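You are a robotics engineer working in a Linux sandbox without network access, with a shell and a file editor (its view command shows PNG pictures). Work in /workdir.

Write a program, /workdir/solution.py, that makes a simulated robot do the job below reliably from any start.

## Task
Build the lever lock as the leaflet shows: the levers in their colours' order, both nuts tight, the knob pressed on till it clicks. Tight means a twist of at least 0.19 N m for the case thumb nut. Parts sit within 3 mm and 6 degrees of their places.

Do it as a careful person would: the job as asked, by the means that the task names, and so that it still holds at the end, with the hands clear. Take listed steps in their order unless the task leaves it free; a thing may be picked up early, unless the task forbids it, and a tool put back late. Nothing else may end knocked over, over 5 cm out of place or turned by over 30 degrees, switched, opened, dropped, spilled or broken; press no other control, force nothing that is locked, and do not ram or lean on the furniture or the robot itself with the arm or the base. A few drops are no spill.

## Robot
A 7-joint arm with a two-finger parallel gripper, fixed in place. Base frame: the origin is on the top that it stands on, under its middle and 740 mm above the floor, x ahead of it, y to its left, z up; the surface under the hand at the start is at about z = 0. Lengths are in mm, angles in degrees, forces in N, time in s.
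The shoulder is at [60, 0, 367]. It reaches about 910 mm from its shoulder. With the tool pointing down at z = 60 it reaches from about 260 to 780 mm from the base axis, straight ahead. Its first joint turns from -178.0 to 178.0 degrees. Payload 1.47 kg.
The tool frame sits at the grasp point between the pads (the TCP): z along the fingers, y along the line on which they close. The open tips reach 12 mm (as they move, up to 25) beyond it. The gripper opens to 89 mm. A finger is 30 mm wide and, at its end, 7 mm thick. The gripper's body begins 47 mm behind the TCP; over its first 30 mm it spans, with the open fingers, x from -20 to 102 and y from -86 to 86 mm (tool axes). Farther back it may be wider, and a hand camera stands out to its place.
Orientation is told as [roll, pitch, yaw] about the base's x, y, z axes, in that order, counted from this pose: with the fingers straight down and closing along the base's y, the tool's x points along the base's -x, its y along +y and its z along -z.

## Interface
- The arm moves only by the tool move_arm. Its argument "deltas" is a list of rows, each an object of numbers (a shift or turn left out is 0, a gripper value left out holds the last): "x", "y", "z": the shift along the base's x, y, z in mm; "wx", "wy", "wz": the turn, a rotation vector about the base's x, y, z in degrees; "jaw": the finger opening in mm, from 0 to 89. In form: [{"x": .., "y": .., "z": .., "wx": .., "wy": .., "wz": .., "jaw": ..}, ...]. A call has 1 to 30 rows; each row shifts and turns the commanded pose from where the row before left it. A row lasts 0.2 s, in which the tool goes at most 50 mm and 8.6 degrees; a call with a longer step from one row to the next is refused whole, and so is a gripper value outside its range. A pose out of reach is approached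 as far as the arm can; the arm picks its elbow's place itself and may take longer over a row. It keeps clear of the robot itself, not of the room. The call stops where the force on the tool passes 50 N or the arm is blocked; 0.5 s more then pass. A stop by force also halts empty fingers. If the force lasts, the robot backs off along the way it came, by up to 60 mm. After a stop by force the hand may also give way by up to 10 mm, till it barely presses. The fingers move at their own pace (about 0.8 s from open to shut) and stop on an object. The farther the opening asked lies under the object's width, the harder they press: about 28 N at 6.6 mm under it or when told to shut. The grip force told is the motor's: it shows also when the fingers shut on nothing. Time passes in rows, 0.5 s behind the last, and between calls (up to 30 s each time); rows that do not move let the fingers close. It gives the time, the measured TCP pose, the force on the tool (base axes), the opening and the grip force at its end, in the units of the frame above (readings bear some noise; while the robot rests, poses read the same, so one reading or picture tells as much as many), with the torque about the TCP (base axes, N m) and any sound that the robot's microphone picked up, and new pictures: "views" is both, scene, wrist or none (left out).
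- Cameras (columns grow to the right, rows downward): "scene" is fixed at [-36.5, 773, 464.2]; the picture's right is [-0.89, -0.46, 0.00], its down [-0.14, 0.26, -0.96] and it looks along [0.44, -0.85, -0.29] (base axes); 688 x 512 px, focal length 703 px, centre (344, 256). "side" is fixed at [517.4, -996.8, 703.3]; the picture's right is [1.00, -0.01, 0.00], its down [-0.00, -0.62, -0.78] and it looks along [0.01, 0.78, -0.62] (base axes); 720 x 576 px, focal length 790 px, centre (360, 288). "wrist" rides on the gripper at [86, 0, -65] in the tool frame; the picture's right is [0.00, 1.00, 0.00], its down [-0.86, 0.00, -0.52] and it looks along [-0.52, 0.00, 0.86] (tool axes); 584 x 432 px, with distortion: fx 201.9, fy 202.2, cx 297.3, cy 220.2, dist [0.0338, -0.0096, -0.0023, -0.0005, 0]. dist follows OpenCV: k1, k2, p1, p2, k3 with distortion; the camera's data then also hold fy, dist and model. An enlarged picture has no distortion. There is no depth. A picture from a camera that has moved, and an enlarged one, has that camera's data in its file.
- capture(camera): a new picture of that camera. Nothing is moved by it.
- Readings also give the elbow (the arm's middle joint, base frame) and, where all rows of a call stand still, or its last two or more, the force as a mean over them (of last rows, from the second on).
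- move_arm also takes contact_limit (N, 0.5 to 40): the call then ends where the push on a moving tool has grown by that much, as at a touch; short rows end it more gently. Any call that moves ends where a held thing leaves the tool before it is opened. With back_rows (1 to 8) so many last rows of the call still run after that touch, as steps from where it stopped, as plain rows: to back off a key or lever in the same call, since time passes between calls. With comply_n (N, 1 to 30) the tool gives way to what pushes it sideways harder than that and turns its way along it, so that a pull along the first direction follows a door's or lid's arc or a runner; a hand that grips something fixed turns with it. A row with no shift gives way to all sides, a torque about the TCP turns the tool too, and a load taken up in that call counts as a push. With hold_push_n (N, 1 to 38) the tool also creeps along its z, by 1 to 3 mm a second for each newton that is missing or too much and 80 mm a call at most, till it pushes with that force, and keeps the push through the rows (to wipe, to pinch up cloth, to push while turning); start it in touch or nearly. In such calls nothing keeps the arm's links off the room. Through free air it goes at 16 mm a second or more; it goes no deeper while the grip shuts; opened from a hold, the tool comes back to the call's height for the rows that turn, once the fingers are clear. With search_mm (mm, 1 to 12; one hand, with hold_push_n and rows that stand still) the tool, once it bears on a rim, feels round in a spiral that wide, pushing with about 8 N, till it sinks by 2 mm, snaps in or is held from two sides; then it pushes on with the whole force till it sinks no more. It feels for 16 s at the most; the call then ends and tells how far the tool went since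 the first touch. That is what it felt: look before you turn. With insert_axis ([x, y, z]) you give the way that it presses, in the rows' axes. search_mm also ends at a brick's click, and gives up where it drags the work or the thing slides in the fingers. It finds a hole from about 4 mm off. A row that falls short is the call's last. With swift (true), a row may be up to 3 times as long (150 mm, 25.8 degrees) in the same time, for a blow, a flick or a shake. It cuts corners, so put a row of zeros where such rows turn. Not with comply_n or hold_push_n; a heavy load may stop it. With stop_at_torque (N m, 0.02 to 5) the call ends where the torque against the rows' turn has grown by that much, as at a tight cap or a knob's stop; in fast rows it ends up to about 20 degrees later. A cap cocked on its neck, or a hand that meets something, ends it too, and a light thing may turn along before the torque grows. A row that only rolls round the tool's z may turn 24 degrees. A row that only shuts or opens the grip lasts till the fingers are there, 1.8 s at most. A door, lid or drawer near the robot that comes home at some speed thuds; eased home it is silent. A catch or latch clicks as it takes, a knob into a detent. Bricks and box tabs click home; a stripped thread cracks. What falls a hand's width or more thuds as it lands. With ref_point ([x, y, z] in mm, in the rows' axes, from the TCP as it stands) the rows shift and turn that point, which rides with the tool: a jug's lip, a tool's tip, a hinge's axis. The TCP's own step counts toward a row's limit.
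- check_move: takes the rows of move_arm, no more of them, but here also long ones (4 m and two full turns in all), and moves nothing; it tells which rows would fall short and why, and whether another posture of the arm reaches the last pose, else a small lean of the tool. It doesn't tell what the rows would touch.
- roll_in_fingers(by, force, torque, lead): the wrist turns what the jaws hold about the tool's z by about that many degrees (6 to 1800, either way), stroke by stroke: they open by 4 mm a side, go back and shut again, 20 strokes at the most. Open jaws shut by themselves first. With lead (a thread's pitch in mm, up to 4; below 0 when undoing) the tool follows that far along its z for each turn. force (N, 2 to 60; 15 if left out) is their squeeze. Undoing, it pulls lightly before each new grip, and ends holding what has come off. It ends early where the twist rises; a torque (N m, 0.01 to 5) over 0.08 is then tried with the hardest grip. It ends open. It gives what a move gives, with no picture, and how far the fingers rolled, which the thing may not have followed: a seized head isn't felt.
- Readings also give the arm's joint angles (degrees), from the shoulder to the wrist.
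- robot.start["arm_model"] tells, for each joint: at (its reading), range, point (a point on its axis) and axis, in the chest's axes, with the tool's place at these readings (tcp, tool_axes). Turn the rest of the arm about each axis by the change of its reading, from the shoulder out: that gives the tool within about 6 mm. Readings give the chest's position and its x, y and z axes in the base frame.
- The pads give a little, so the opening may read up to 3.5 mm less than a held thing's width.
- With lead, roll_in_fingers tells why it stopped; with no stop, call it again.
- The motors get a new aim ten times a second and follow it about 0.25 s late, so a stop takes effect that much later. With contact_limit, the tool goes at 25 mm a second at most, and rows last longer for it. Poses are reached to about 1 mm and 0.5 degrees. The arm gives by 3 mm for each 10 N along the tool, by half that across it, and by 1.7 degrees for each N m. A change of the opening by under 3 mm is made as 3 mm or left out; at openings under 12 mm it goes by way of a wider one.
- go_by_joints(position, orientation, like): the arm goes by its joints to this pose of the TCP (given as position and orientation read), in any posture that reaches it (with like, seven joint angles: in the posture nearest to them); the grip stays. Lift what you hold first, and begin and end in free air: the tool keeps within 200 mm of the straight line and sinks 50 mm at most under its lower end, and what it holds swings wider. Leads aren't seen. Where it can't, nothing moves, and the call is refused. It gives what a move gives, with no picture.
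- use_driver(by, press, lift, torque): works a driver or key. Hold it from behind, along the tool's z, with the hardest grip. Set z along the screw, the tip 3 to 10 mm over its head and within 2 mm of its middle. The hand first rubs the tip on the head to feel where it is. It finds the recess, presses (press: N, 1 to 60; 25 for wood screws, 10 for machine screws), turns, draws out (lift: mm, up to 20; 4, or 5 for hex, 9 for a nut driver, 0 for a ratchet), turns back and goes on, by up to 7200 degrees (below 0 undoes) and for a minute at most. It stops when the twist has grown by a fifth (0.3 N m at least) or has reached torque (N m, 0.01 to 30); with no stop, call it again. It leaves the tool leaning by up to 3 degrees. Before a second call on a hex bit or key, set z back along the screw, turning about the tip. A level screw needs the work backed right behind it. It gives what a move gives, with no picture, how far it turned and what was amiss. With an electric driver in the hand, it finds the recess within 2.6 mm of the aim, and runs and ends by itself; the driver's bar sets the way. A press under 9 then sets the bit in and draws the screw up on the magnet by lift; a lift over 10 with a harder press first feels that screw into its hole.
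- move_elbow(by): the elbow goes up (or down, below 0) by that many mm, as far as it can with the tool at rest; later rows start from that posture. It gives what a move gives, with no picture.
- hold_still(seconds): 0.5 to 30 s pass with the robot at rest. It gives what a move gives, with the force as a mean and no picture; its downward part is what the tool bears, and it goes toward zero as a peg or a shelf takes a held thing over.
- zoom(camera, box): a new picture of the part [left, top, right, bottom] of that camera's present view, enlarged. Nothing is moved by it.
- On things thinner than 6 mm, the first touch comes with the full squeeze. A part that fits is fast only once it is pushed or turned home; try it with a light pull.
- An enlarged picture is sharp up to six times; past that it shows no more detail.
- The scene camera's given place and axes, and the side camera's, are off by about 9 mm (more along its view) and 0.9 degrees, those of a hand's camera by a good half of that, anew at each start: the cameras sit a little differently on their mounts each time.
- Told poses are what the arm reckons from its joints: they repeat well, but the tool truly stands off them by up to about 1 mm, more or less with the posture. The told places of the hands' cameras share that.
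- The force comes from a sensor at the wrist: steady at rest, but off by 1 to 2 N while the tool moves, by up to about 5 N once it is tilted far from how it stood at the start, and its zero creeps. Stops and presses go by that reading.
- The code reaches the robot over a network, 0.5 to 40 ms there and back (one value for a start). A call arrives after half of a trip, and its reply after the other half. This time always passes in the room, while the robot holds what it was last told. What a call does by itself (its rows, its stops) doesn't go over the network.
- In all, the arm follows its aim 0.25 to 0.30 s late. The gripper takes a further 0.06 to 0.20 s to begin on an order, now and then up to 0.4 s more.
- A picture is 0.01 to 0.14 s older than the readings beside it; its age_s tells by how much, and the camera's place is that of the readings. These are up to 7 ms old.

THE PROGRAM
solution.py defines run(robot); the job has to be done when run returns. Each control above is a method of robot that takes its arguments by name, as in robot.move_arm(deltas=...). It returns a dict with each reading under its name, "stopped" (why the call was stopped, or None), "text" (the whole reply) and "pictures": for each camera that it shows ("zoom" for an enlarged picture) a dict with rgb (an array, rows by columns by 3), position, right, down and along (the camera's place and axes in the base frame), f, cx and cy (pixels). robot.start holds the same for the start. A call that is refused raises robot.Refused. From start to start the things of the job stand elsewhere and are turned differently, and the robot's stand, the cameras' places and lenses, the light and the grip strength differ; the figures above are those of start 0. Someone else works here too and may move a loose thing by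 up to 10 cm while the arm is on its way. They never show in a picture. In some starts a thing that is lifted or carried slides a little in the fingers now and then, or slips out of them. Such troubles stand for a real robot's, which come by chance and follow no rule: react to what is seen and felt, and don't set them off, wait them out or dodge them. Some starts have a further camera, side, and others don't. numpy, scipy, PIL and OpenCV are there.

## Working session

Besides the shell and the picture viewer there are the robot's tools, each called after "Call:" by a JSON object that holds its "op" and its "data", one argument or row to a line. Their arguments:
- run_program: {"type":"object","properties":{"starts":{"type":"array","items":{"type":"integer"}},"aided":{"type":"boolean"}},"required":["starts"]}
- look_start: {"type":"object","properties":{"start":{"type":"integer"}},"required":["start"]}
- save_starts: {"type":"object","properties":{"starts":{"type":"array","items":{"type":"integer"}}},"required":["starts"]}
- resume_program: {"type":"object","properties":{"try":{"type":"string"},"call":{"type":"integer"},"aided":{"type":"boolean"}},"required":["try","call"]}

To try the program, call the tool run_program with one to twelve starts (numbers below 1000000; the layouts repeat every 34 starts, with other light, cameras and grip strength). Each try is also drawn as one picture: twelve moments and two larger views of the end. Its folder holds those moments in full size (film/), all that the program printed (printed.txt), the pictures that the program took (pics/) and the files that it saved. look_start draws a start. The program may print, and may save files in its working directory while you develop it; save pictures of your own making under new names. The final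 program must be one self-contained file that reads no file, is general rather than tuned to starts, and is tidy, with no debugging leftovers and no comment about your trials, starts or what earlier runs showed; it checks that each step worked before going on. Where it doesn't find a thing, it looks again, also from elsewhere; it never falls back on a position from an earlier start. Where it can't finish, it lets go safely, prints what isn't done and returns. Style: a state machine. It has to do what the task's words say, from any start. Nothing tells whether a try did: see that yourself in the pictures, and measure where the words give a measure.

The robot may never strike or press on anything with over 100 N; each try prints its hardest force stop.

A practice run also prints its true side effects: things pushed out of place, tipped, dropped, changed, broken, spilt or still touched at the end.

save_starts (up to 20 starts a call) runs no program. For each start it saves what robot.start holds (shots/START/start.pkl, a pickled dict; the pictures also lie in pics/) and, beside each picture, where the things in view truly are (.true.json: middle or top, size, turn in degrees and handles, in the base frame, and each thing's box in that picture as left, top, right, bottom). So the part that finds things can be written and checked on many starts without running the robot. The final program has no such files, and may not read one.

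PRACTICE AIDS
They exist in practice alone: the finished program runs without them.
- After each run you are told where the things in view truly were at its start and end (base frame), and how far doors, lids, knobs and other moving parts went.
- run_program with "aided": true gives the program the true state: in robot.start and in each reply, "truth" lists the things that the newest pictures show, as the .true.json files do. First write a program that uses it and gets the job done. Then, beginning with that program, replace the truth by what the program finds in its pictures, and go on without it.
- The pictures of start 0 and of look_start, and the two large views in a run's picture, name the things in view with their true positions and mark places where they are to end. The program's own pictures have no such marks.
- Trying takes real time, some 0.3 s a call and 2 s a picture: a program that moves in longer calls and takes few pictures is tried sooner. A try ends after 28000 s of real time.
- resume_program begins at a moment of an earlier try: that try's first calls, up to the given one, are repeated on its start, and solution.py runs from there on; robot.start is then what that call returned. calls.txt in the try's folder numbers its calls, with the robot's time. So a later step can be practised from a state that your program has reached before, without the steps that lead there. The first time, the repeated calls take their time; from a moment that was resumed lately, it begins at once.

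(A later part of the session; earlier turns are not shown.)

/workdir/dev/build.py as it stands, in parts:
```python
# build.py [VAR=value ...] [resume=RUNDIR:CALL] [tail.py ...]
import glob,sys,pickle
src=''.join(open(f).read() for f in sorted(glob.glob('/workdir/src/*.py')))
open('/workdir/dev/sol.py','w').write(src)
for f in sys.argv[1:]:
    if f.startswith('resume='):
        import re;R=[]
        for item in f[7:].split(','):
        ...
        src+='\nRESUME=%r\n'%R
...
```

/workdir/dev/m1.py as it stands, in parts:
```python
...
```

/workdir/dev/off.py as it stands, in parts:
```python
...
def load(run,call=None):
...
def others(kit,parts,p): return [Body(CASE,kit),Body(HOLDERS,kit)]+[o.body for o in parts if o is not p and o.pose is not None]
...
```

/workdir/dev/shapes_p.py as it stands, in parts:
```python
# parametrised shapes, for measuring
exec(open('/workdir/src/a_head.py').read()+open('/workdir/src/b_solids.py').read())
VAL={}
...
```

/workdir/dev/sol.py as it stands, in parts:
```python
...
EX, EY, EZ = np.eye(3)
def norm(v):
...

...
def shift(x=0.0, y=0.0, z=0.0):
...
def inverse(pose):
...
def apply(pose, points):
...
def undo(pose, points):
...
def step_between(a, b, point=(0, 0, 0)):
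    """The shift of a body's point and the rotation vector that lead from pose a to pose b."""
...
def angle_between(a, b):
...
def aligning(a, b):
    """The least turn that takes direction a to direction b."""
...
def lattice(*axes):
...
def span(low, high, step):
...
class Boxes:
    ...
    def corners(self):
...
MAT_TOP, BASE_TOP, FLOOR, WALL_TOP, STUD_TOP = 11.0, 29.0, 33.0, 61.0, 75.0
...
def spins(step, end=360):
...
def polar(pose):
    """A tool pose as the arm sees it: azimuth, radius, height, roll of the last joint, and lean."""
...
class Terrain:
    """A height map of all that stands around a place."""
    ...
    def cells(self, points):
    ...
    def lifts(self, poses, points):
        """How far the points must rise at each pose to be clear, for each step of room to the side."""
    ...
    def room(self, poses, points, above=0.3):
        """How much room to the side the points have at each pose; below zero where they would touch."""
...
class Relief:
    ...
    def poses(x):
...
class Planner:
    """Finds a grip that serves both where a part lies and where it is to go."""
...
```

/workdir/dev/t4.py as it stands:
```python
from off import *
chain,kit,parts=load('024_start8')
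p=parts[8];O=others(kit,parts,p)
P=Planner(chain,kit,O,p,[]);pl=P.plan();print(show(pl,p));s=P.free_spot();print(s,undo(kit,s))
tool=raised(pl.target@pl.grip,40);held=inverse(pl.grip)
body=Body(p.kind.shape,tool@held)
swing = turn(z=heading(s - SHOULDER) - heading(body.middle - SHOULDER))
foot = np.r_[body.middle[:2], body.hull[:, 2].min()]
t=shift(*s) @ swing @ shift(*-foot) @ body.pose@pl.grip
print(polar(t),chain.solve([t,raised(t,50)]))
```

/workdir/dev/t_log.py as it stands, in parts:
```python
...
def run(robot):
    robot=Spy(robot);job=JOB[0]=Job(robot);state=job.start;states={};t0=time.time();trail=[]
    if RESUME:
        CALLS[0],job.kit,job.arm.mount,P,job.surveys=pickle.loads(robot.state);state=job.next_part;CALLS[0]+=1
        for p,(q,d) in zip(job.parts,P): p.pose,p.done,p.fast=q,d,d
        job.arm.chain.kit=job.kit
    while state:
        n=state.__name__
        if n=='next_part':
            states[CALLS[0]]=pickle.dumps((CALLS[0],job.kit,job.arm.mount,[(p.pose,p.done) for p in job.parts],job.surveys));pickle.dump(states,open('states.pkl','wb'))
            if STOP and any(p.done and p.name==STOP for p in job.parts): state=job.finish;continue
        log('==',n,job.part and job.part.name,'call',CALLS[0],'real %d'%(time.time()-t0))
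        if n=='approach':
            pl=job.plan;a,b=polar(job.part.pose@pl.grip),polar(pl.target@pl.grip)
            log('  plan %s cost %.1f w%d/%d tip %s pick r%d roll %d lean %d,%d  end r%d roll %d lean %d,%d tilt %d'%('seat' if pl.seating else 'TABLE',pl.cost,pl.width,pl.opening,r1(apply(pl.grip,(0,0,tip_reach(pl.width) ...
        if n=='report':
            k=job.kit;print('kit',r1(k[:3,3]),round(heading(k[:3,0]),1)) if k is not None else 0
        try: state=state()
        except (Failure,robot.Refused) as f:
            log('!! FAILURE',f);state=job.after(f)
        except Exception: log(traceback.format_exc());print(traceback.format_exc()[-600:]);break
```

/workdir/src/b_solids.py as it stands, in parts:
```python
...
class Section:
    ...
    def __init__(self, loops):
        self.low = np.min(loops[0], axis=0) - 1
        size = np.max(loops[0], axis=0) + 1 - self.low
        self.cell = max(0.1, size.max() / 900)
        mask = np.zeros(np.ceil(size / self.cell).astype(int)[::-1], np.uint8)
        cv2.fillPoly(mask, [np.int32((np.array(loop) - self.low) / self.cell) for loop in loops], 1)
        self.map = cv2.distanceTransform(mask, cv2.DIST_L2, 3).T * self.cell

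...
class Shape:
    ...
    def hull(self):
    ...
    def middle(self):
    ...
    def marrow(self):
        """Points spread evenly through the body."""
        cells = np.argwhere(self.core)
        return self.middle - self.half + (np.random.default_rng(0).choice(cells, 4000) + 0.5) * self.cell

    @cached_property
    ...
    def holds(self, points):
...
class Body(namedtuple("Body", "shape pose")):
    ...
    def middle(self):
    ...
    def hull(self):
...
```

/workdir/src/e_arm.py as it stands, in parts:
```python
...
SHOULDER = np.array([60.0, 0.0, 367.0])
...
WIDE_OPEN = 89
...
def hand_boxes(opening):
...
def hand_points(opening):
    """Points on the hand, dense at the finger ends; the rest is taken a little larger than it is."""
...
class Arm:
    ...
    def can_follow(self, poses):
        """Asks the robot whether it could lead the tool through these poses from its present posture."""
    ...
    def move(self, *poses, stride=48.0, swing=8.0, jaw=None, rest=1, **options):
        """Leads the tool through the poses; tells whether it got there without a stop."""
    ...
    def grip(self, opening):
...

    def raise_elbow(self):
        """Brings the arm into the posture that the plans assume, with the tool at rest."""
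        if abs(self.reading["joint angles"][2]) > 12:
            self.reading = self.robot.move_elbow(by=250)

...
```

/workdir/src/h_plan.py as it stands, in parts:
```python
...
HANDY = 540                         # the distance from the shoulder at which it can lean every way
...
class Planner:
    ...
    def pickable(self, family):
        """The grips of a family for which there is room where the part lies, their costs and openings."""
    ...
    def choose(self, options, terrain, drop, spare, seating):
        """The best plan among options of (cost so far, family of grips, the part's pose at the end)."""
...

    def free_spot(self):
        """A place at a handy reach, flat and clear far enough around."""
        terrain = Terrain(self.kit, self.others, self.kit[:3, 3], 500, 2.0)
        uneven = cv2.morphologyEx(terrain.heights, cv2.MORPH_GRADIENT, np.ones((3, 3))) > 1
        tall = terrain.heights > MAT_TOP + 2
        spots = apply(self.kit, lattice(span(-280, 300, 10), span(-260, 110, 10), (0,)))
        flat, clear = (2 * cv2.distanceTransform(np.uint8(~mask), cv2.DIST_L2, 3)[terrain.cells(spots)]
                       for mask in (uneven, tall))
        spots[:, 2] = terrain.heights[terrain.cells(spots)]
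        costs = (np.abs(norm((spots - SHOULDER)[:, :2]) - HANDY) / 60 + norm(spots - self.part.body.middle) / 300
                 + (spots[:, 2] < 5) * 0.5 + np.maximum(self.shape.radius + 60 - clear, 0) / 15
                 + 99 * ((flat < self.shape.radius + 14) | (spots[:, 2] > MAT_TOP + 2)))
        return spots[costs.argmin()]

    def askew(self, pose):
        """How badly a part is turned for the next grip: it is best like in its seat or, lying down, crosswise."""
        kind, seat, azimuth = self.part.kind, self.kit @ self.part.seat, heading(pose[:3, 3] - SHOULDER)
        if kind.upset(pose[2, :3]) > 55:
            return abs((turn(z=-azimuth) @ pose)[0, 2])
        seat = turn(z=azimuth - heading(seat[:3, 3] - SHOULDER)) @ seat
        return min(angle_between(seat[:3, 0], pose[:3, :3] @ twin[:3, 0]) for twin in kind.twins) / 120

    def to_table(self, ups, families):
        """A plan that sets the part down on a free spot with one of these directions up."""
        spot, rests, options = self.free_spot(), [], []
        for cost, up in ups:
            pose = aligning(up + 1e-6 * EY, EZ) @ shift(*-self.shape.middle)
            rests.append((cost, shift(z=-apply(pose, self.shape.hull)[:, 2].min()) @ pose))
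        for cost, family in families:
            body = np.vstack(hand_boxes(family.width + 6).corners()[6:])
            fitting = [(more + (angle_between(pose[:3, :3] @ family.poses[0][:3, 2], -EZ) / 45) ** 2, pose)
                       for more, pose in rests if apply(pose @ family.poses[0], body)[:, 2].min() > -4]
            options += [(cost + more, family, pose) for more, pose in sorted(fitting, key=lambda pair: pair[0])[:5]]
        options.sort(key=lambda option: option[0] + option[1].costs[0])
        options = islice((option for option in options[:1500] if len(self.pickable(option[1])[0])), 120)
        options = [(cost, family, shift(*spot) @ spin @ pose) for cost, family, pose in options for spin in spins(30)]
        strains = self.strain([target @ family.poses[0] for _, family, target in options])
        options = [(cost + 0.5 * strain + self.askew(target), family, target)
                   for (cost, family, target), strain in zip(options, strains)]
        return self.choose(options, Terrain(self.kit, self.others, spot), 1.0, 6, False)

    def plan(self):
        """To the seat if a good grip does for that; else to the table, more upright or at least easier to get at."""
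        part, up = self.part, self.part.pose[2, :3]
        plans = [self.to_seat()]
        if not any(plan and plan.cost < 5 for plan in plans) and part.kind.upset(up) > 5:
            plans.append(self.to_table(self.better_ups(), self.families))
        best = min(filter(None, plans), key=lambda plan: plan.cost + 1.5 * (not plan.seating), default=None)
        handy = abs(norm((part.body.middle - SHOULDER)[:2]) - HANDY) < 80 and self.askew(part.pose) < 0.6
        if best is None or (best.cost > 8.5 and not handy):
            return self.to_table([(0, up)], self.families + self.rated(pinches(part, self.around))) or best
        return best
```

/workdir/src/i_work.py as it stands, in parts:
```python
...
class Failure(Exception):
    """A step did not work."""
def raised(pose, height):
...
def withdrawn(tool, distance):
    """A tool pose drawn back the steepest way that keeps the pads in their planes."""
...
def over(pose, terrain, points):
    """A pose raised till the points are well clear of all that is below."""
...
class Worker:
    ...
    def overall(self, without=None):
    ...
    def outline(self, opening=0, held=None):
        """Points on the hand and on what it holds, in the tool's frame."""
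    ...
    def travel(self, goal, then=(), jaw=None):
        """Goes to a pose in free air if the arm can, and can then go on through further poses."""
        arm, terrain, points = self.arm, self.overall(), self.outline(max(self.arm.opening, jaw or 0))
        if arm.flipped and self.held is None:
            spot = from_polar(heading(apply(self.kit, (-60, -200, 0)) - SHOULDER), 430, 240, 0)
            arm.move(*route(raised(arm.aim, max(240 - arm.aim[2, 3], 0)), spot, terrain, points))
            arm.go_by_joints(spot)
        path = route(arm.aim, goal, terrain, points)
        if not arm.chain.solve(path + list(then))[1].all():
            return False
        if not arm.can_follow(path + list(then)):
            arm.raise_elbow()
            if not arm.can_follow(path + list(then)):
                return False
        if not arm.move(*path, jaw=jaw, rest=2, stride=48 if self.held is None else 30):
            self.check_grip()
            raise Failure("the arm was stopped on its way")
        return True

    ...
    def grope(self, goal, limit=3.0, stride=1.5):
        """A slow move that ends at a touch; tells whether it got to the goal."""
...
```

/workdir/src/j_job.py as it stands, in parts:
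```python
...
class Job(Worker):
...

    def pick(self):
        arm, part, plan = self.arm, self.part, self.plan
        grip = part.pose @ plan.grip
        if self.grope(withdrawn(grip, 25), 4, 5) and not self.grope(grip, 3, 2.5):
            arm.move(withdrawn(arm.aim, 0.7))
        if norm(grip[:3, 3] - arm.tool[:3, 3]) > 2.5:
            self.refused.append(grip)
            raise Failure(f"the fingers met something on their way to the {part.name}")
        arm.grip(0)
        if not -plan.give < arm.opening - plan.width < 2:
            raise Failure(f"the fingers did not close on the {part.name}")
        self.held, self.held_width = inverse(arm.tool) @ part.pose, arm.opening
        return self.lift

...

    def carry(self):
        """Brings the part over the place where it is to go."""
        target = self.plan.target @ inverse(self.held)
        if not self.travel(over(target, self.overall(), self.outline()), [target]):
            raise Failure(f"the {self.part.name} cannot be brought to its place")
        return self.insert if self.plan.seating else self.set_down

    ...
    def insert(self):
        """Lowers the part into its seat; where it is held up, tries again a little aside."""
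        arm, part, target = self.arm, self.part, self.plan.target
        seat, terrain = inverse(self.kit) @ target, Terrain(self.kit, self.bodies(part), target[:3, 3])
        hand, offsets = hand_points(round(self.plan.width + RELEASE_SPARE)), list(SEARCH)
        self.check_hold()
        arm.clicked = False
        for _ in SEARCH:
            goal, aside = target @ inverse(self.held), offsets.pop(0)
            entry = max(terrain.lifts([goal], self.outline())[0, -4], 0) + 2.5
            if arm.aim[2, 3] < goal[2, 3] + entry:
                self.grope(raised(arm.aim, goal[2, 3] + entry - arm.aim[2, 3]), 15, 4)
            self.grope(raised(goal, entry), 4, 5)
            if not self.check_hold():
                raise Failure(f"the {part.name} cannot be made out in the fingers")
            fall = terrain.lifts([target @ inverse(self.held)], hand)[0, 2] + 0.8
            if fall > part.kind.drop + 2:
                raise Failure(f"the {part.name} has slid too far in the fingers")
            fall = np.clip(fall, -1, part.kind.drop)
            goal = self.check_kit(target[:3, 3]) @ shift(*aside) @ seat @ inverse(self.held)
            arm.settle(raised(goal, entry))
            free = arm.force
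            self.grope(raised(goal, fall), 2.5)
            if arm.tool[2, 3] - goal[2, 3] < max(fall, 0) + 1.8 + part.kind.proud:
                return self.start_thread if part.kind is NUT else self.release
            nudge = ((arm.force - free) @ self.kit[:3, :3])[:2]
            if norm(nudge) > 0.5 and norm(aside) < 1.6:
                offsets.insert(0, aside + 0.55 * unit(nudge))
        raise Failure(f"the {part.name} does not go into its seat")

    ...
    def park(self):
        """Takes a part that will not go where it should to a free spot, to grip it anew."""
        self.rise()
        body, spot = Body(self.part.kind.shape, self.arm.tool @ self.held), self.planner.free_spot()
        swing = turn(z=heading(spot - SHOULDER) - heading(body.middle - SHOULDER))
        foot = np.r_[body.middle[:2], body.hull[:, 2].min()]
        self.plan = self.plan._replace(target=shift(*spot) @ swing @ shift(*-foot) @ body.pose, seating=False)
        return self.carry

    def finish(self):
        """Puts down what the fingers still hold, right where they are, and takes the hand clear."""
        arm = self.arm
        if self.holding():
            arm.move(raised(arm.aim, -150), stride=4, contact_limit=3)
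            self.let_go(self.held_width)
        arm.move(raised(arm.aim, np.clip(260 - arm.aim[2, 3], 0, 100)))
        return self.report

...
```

View /workdir/dev/s.png

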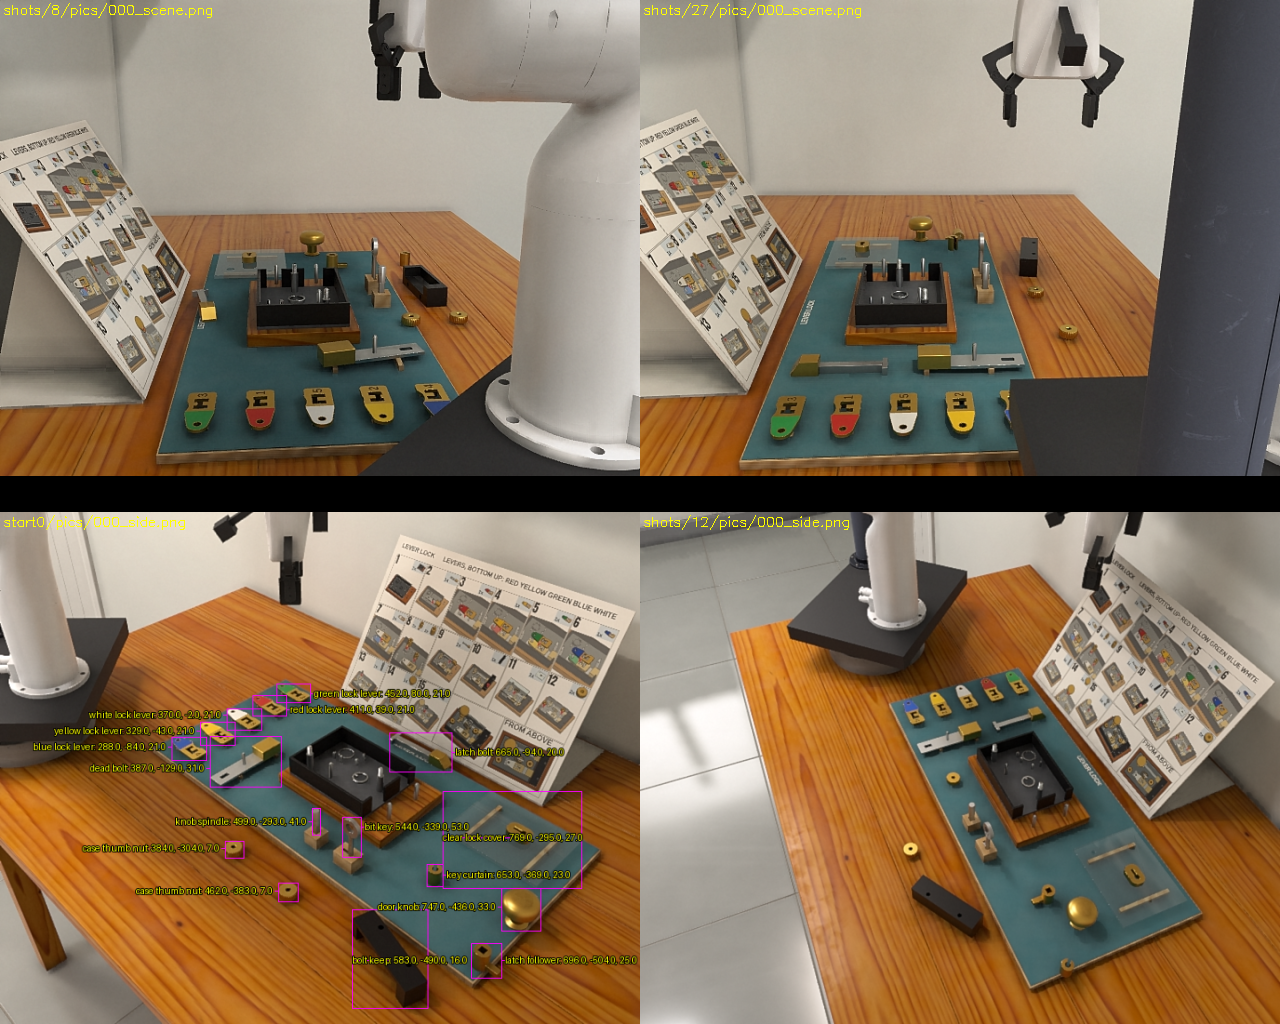

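```bash
cd /workdir && dev/E <<'E'
sub('src/b_solids.py','''        cells = np.argwhere(self.core)
        return self.middle - self.half + (np.random.default_rng(0).choice(cells, 4000) + 0.5) * self.cell
''','''        points = self.middle + self.half * np.random.default_rng(0).uniform(-1, 1, (60000, 3))
        return points[self.holds(points)][:6000].copy()
''','self.map = cv2.distanceTransform(mask, cv2.DIST_L2, 3).T * self.cell','self.map = np.float16(cv2.distanceTransform(mask, cv2.DIST_L2, 3).T * self.cell)')
cut('src/h_plan.py','    def free_spot(self):','    def askew','''    def free_spots(self):
        """Places at a handy reach, flat and clear far enough around; the best first."""
        terrain = Terrain(self.kit, self.others, self.kit[:3, 3], 500, 2.0)
        uneven = cv2.morphologyEx(terrain.heights, cv2.MORPH_GRADIENT, np.ones((3, 3))) > 1
        tall = terrain.heights > MAT_TOP + 2
        spots = apply(self.kit, lattice(span(-280, 300, 10), span(-280, 110, 10), (0,)))
        flat, clear = (2 * cv2.distanceTransform(np.uint8(~mask), cv2.DIST_L2, 3)[terrain.cells(spots)]
                       for mask in (uneven, tall))
        spots[:, 2] = terrain.heights[terrain.cells(spots)]
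        off = np.abs(norm((spots - SHOULDER)[:, :2]) - HANDY)
        costs = (off / 60 + (off / 150) ** 4 + norm(spots - self.part.body.middle) / 300 + (spots[:, 2] < 5) * 0.5
                 + np.maximum(self.shape.radius + 60 - clear, 0) / 15 + 99 * (spots[:, 2] > MAT_TOP + 2)
                 + 12 * np.maximum(1 - flat / (self.shape.radius + 14), 0))
        for _ in range(3):
            spot = spots[costs.argmin()]
            costs[norm(spots - spot) < 60] = np.inf
            yield spot

    def placings(self, pose, spot, terrain):
        """The poses on a spot, turned about the vertical, at which a part has room."""
        targets = [shift(*spot) @ spin @ pose for spin in spins(30)]
        return [target for target, room in zip(targets, terrain.room(targets, self.shape.skin, -1)) if room > 5]

    def parkings(self, pose, grip):
        """The poses in which a part that is held may be put down as it hangs; the best first."""
        body = Body(self.shape, pose)
        pose = shift(*-body.middle[:2], -body.hull[:, 2].min()) @ pose
        for spot in self.free_spots():
            terrain = Terrain(self.kit, self.others, spot)
            costs = [(self.strain(target @ grip)[0] + self.askew(target), target)
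                     for target in self.placings(pose, spot, terrain)
                     if terrain.room([target @ grip], hand_points(WIDE_OPEN // 2), -3)[0] >= 0]
            yield from (target for cost, target in sorted(costs, key=lambda pair: pair[0])[:4] if np.isfinite(cost))

''')
cut('src/h_plan.py','    def to_table(self, ups, families):','    def plan(self):','''    def to_table(self, ups, families):
        """A plan that sets the part down on a free spot with one of these directions up."""
        rests, options = [], []
        for cost, up in ups:
            pose = aligning(up + 1e-6 * EY, EZ) @ shift(*-self.shape.middle)
            rests.append((cost, shift(z=-apply(pose, self.shape.hull)[:, 2].min()) @ pose))
        for cost, family in families:
            body = np.vstack(hand_boxes(family.width + 6).corners()[6:])
            fitting = [(more + (angle_between(pose[:3, :3] @ family.poses[0][:3, 2], -EZ) / 45) ** 2, number)
                       for number, (more, pose) in enumerate(rests)
                       if apply(pose @ family.poses[0], body)[:, 2].min() > -4]
            options += [(cost + more, family, number) for more, number in sorted(fitting)[:5]]
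        options.sort(key=lambda option: option[0] + option[1].costs[0])
        options = list(islice((option for option in options[:1500] if len(self.pickable(option[1])[0])), 120))
        for spot in self.free_spots() if options else ():
            terrain = Terrain(self.kit, self.others, spot)
            targets = [self.placings(pose, spot, terrain) for _, pose in rests]
            placed = [(cost, family, target) for cost, family, number in options for target in targets[number]]
            strains = self.strain([target @ family.poses[0] for _, family, target in placed])
            placed = [(cost + 0.5 * strain + self.askew(target), family, target)
                      for (cost, family, target), strain in zip(placed, strains)]
            plan = self.choose(placed, terrain, 1.0, 6, False)
            if plan:
                return plan
        return None

''')
cut('src/j_job.py','''        body, spot = Body(self.part.kind.shape, self.arm.tool @ self.held), self.planner.free_spot()''','    def finish(self):','''        for target in self.planner.parkings(self.arm.tool @ self.held, inverse(self.held)):
            self.plan = self.plan._replace(target=target, seating=False)
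            if self.bring():
                return self.set_down
        return self.finish

''')
sub('src/j_job.py','''    def carry(self):
        """Brings the part over the place where it is to go."""
        target = self.plan.target @ inverse(self.held)
        if not self.travel(over(target, self.overall(), self.outline()), [target]):
            raise''','''    def bring(self):
        """Takes the part over the place where it is to go, if the arm can."""
        goal = self.plan.target @ inverse(self.held)
        return self.travel(over(goal, self.overall(), self.outline()), [goal])

    def carry(self):
        if not self.bring():
            raise''',
'''            fall = terrain.lifts([target @ inverse(self.held)], hand)[0, 2] + 0.8
            if fall > part.kind.drop + 2:
                raise Failure(f"the {part.name} has slid too far in the fingers")
            fall = np.clip(fall, -1, part.kind.drop)
''','''            falls = terrain.lifts([target @ inverse(self.held)], hand)[0, :3] + 0.8
            slid = norm(step_between(self.held, inverse(self.plan.grip), part.kind.shape.middle)) > 5
            if slid and falls[0] > part.kind.drop + 2:
                raise Failure(f"the {part.name} has slid too far in the fingers")
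            fall = np.clip(falls[falls < part.kind.drop + 2].max(initial=falls[0]), -1, part.kind.drop)
''',
'''        grip = part.pose @ plan.grip
        if self.grope(withdrawn(grip, 25), 4, 5) and not self.grope(grip, 3, 2.5):
            arm.move(withdrawn(arm.aim, 0.7))
        if norm(grip[:3, 3] - arm.tool[:3, 3]) > 2.5:
''','''        grip = part.pose @ plan.grip
        flat = part.body.hull[:, 2].max() - apply(grip, hand_points(round(plan.width)))[:, 2].min() < 4
        if self.grope(withdrawn(grip, 25), 4, 5) and not self.grope(raised(grip, -2.5 * flat), 3, 2.5) and not flat:
            arm.move(withdrawn(arm.aim, 0.7))
        if norm(grip[:3, 3] - arm.tool[:3, 3]) > 2.5 + flat:
''','''    def pick(self):
''','''    def pick(self):
        """Shuts the fingers on the part; a flat one is taken with their tips down on the table."""
''')
sub('src/e_arm.py','''    def raise_elbow(self):
        """Brings the arm into the posture that the plans assume, with the tool at rest."""
        if abs(self.reading["joint angles"][2]) > 12:
''','''    def raise_elbow(self, slack=0.1):
        """Brings the arm into the posture that the plans assume, with the tool at rest."""
        if abs(np.sin(np.radians(self.reading["joint angles"][1:3])).prod()) > slack:
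''')
sub('src/i_work.py','''        if not arm.can_follow(path + list(then)):
            arm.raise_elbow()
''','''        arm.raise_elbow(0.5)
        if not arm.can_follow(path + list(then)):
            arm.raise_elbow(0.03)
''')
sub('dev/t_log.py',"'real %d'%(time.time()-t0))","'real %d'%(time.time()-t0),'mem',__import__('resource').getrusage(0).ru_maxrss//1024)")
E
grep -n "raise_elbow\|free_spot" src/*.py; python3 dev/build.py; cd dev; python3 m1.py | head -5; sed -i 's/free_spot()/free_spots()/' t4.py; cat p2.py | head -60
```

```text
src/e_arm.py:187:    def raise_elbow(self, slack=0.1):
src/h_plan.py:164:    def free_spots(self):
src/h_plan.py:191:        for spot in self.free_spots():
src/h_plan.py:220:        for spot in self.free_spots() if options else ():
src/i_work.py:75:        arm.raise_elbow(0.5)
src/i_work.py:77:            arm.raise_elbow(0.03)
src/j_job.py:35:        arm.raise_elbow()
2184 lines
import (120, 120, [32, 32])
load (161, 161, [71, 71]) (436, 584, 3)
pre (254, 254, [151, 160])
relief (316, 316, [184, 214])
sight (367, 367, [244, 262]) 41.21124291419983 23
# p2.py SEED N [kinds] : plans for parts lying at random, without the robot
from off import *
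rng=np.random.default_rng(int((sys.argv+[0])[1]));RUNS=['021_start%d'%s for s in (2,6,8,10,13,14,22,28)]
class W(Worker):
    def __init__(s,kit,parts): s.kit,s.parts,s.held=kit,parts,None
def solve(chain,kit,parts,p,verbose=False):
    w=W(kit,parts);w.part=p;out=[]
    for step in range(5):
        refused=[];t=time.time();pl=Planner(chain,kit,w.bodies(p),p,refused);terrain=w.overall(p)
        while len(refused)<16:
            a=pl.plan()
            if not a: return False,out+['NONE']
            if a.seating and p.kind is NUT:
                w.arm=None;a=a._replace(target=a.target@turn(z=polar(a.target@a.grip)[3]-polar(Job.on_nut(w))[3]))
            grip,end=p.pose@a.grip,a.target@a.grip;laden=w.outline(a.width,inverse(a.grip))
            path=[over(withdrawn(grip,25),terrain,w.outline(a.opening)),withdrawn(grip,25),grip,*route(grip,over(end,terrain,laden),terrain,laden),end]
            j,ok=chain.solve(path)
            if ok.all(): break
            refused.append(grip)
        else: return False,out+['REFUSED']
        out.append('%s%s c%.1f L%d>%d j%d %.0fs%s'%('seat' if a.seating else 'T%d'%p.kind.upset(a.target[2,:3]),'*'*int(a.give!=4),a.cost,angle_between(grip[:3,2],-EZ),angle_between(end[:3,2],-EZ),j[:,5].min(),time.time()-t,' ref%d'%len(refused) if refused else ''))
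        if verbose: print(show(a,p))
        if a.seating: return True,out
        p.pose=at_rest(Body(p.kind.shape,a.target))
    return False,out+['LOOP']
def scene(run,name):
    chain,kit,parts=load(run,min(pickle.load(open('../runs/%s/states.pkl'%run,'rb'))));p=[p for p in parts if name in p.name][0]
    for o in parts[:parts.index(p)]: o.pose,o.done=kit@o.seat,True
    parts=[o for o in parts if o.pose is not None or o is p]
    return chain,kit,parts,p
if __name__=='__main__':
  names=(sys.argv[3:] or 'dead red follower curtain latch keep cover first spindle knob key'.split())
  for name in names:
   for n in range(int(sys.argv[2])):
    chain,kit,parts,p=scene(rng.choice(RUNS),name);sh=p.kind.shape
    while True:
        up=sh.settled(unit(rng.normal(size=3)));c=apply(kit,(rng.uniform(-300,410),rng.uniform(-300,140),0));r=norm((c-SHOULDER)[:2])
        Q=turn(z=rng.uniform(0,360))@aligning(up,EZ)@shift(*-sh.middle);Q=shift(*c)@shift(z=-apply(Q,sh.hull)[:,2].min())@Q
        T=Terrain(kit,others(kit,parts,p),c);h=T.heights[T.cells(apply(Q,sh.skin))]
        if 230<r<815 and np.ptp(h)<.5 and h.max()<12 and T.lifts([Q],sh.skin)[0,-3]<12: break
    p.pose=shift(z=h.max()-c[2])@Q;ok,out=solve(chain,kit,parts,p)
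    print('ok ' if ok else 'BAD',name,'r%d up%s'%(r,up.round(1)),' | '.join(out),flush=True)
```

```bash
cd /workdir/dev && (python3 p2.py 1 2 dead red follower curtain latch > /tmp/a.txt 2>&1 & python3 p2.py 2 2 keep cover first knob spindle key > /tmp/b.txt 2>&1; wait; cat /tmp/a.txt /tmp/b.txt); cat > t4.py <<'E'
from off import *
chain,kit,parts=load('024_start8')
p=parts[8];O=others(kit,parts,p)
P=Planner(chain,kit,O,p,[]);pl=P.plan()
for t in P.parkings(raised(pl.target,40),pl.grip): print(undo(kit,t[:3,3]).round(),polar(t@pl.grip).round())
E
python3 t4.py
```

```text
BAD dead r329 up[ 0.  -0.6 -0.8] T144* c2.2 L15>15 j20 5s | T144* c2.2 L14>15 j36 4s | T144* c2.2 L15>15 j36 4s | T144* c2.2 L14>15 j36 4s | T144* c2.2 L14>15 j36 3s | LOOP
ok  dead r449 up[-0. -1.  0.] T41 c6.5 L0>48 j20 2s | seat c2.8 L0>0 j24 1s
BAD red r450 up[-0. -0. -1.] T179* c3.3 L0>0 j14 2s | T179* c3.3 L0>0 j15 3s | T179* c3.3 L0>0 j15 3s | T179* c3.3 L0>0 j15 3s | T179* c3.3 L0>0 j15 3s | LOOP
ok  red r541 up[-0. -0.  1.] seat c2.9 L0>0 j26 1s
ok  follower r349 up[-0.6 -0.8 -0. ] T90* c3.2 L0>0 j8 3s | T29 c7.4 L12>50 j21 2s | seat c1.3 L0>0 j14 2s
ok  follower r723 up[-1.   0.2 -0. ] T6 c5.5 L50>34 j6 1s | seat c1.0 L0>0 j21 1s
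ok  curtain r276 up[-0. -0.  1.] seat c2.1 L9>10 j12 1s
ok  curtain r541 up[-0.6 -0.8  0. ] T23 c6.6 L12>56 j45 1s | seat c1.3 L0>0 j23 2s
ok  latch r379 up[-0. -1. -0.] T47 c7.8 L8>42 j20 2s | seat c1.9 L0>0 j23 1s
ok  latch r707 up[ 0.  -0.8 -0.6] T125* c3.0 L0>0 j28 2s | T41 c7.8 L36>48 j17 1s | seat c1.9 L0>0 j19 1s
ok  keep r420 up[ 1.  0. -0.] T36 c7.7 L19>56 j34 4s | seat c2.3 L0>0 j24 1s
ok  keep r494 up[-1. -0. -0.] T23 c7.5 L0>66 j23 1s | seat c2.4 L0>0 j30 2s
BAD cover r627 up[-0. -0. -1.] NONE
BAD cover r686 up[ 0.  0. -1.] NONE
ok  first r631 up[-0.  0.  1.] seat c1.0 L0>0 j28 1s
ok  first r808 up[-0. -0. -1.] T179* c3.4 L29>29 j13 4s | T102 c12.8 L19>57 j62 3s | T29 c5.8 L29>30 j35 2s | seat c1.0 L0>0 j27 1s
ok  knob r434 up[ 0.1 -0.9  0.3] seat c4.2 L32>39 j43 1s
ok  knob r480 up[1.  0.3 0. ] seat c4.7 L58>30 j67 1s
BAD spindle r321 up[-0.6 -0.8  0. ] T89* c2.2 L15>15 j16 3s | T89* c1.6 L0>0 j26 2s | T89* c1.6 L0>0 j26 3s | T89* c1.6 L0>0 j26 3s | T89* c1.6 L0>0 j26 3s | LOOP
BAD spindle r317 up[-0.7 -0.7  0. ] T89* c2.5 L14>15 j15 2s | T89* c1.7 L0>0 j26 3s | T89* c1.7 L0>0 j26 3s | T89* c1.7 L0>0 j26 3s | T89* c1.7 L0>0 j26 2s | LOOP
ok  key r334 up[-0.9 -0.4  0.1] T81 c1.9 L21>21 j18 2s | seat c4.4 L54>30 j12 0s
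BAD key r434 up[-0.9 -0.4  0.1] T81 c2.1 L23>23 j22 1s | T81 c2.1 L23>23 j69 2s | T81 c2.1 L23>23 j69 2s | T81 c2.1 L23>23 j69 2s | T81 c2.1 L23>23 j69 2s | LOOP
[210. -80.  11.] [-37. 644.  39.  38.   6.   8.]
[210. -80.  11.] [-37. 645.  39.   8.   1.  10.]
[210. -80.  11.] [-37. 642.  39.  68.   9.   4.]
[210. -80.  11.] [-36. 645.  39. -22.  -4.   9.]
[ 270. -280.   -0.] [-54. 702.  28.  81.  10.   2.]
[ 270. -280.   -0.] [-54. 699.  28. 111.   9.  -4.]
[ 270. -280.   -0.] [-53. 700.  28. -98. -10.  -1.]
[ 270. -280.   -0.] [-54. 696.  28. 141.   6.  -8.]
[ 200. -280.   -0.] [-55. 638.  28.  20.   3.   9.]
[ 200. -280.   -0.] [-55. 636.  28.  50.   8.   6.]
[ 200. -280.   -0.] [-55. 638.  28. -10.  -2.  10.]
[ 200. -280.   -0.] [-55. 633.  28.  80.  10.   2.]
```

```bash
cd /workdir && python3 dev/build.py t_log.py
```

```text
2266 lines
```

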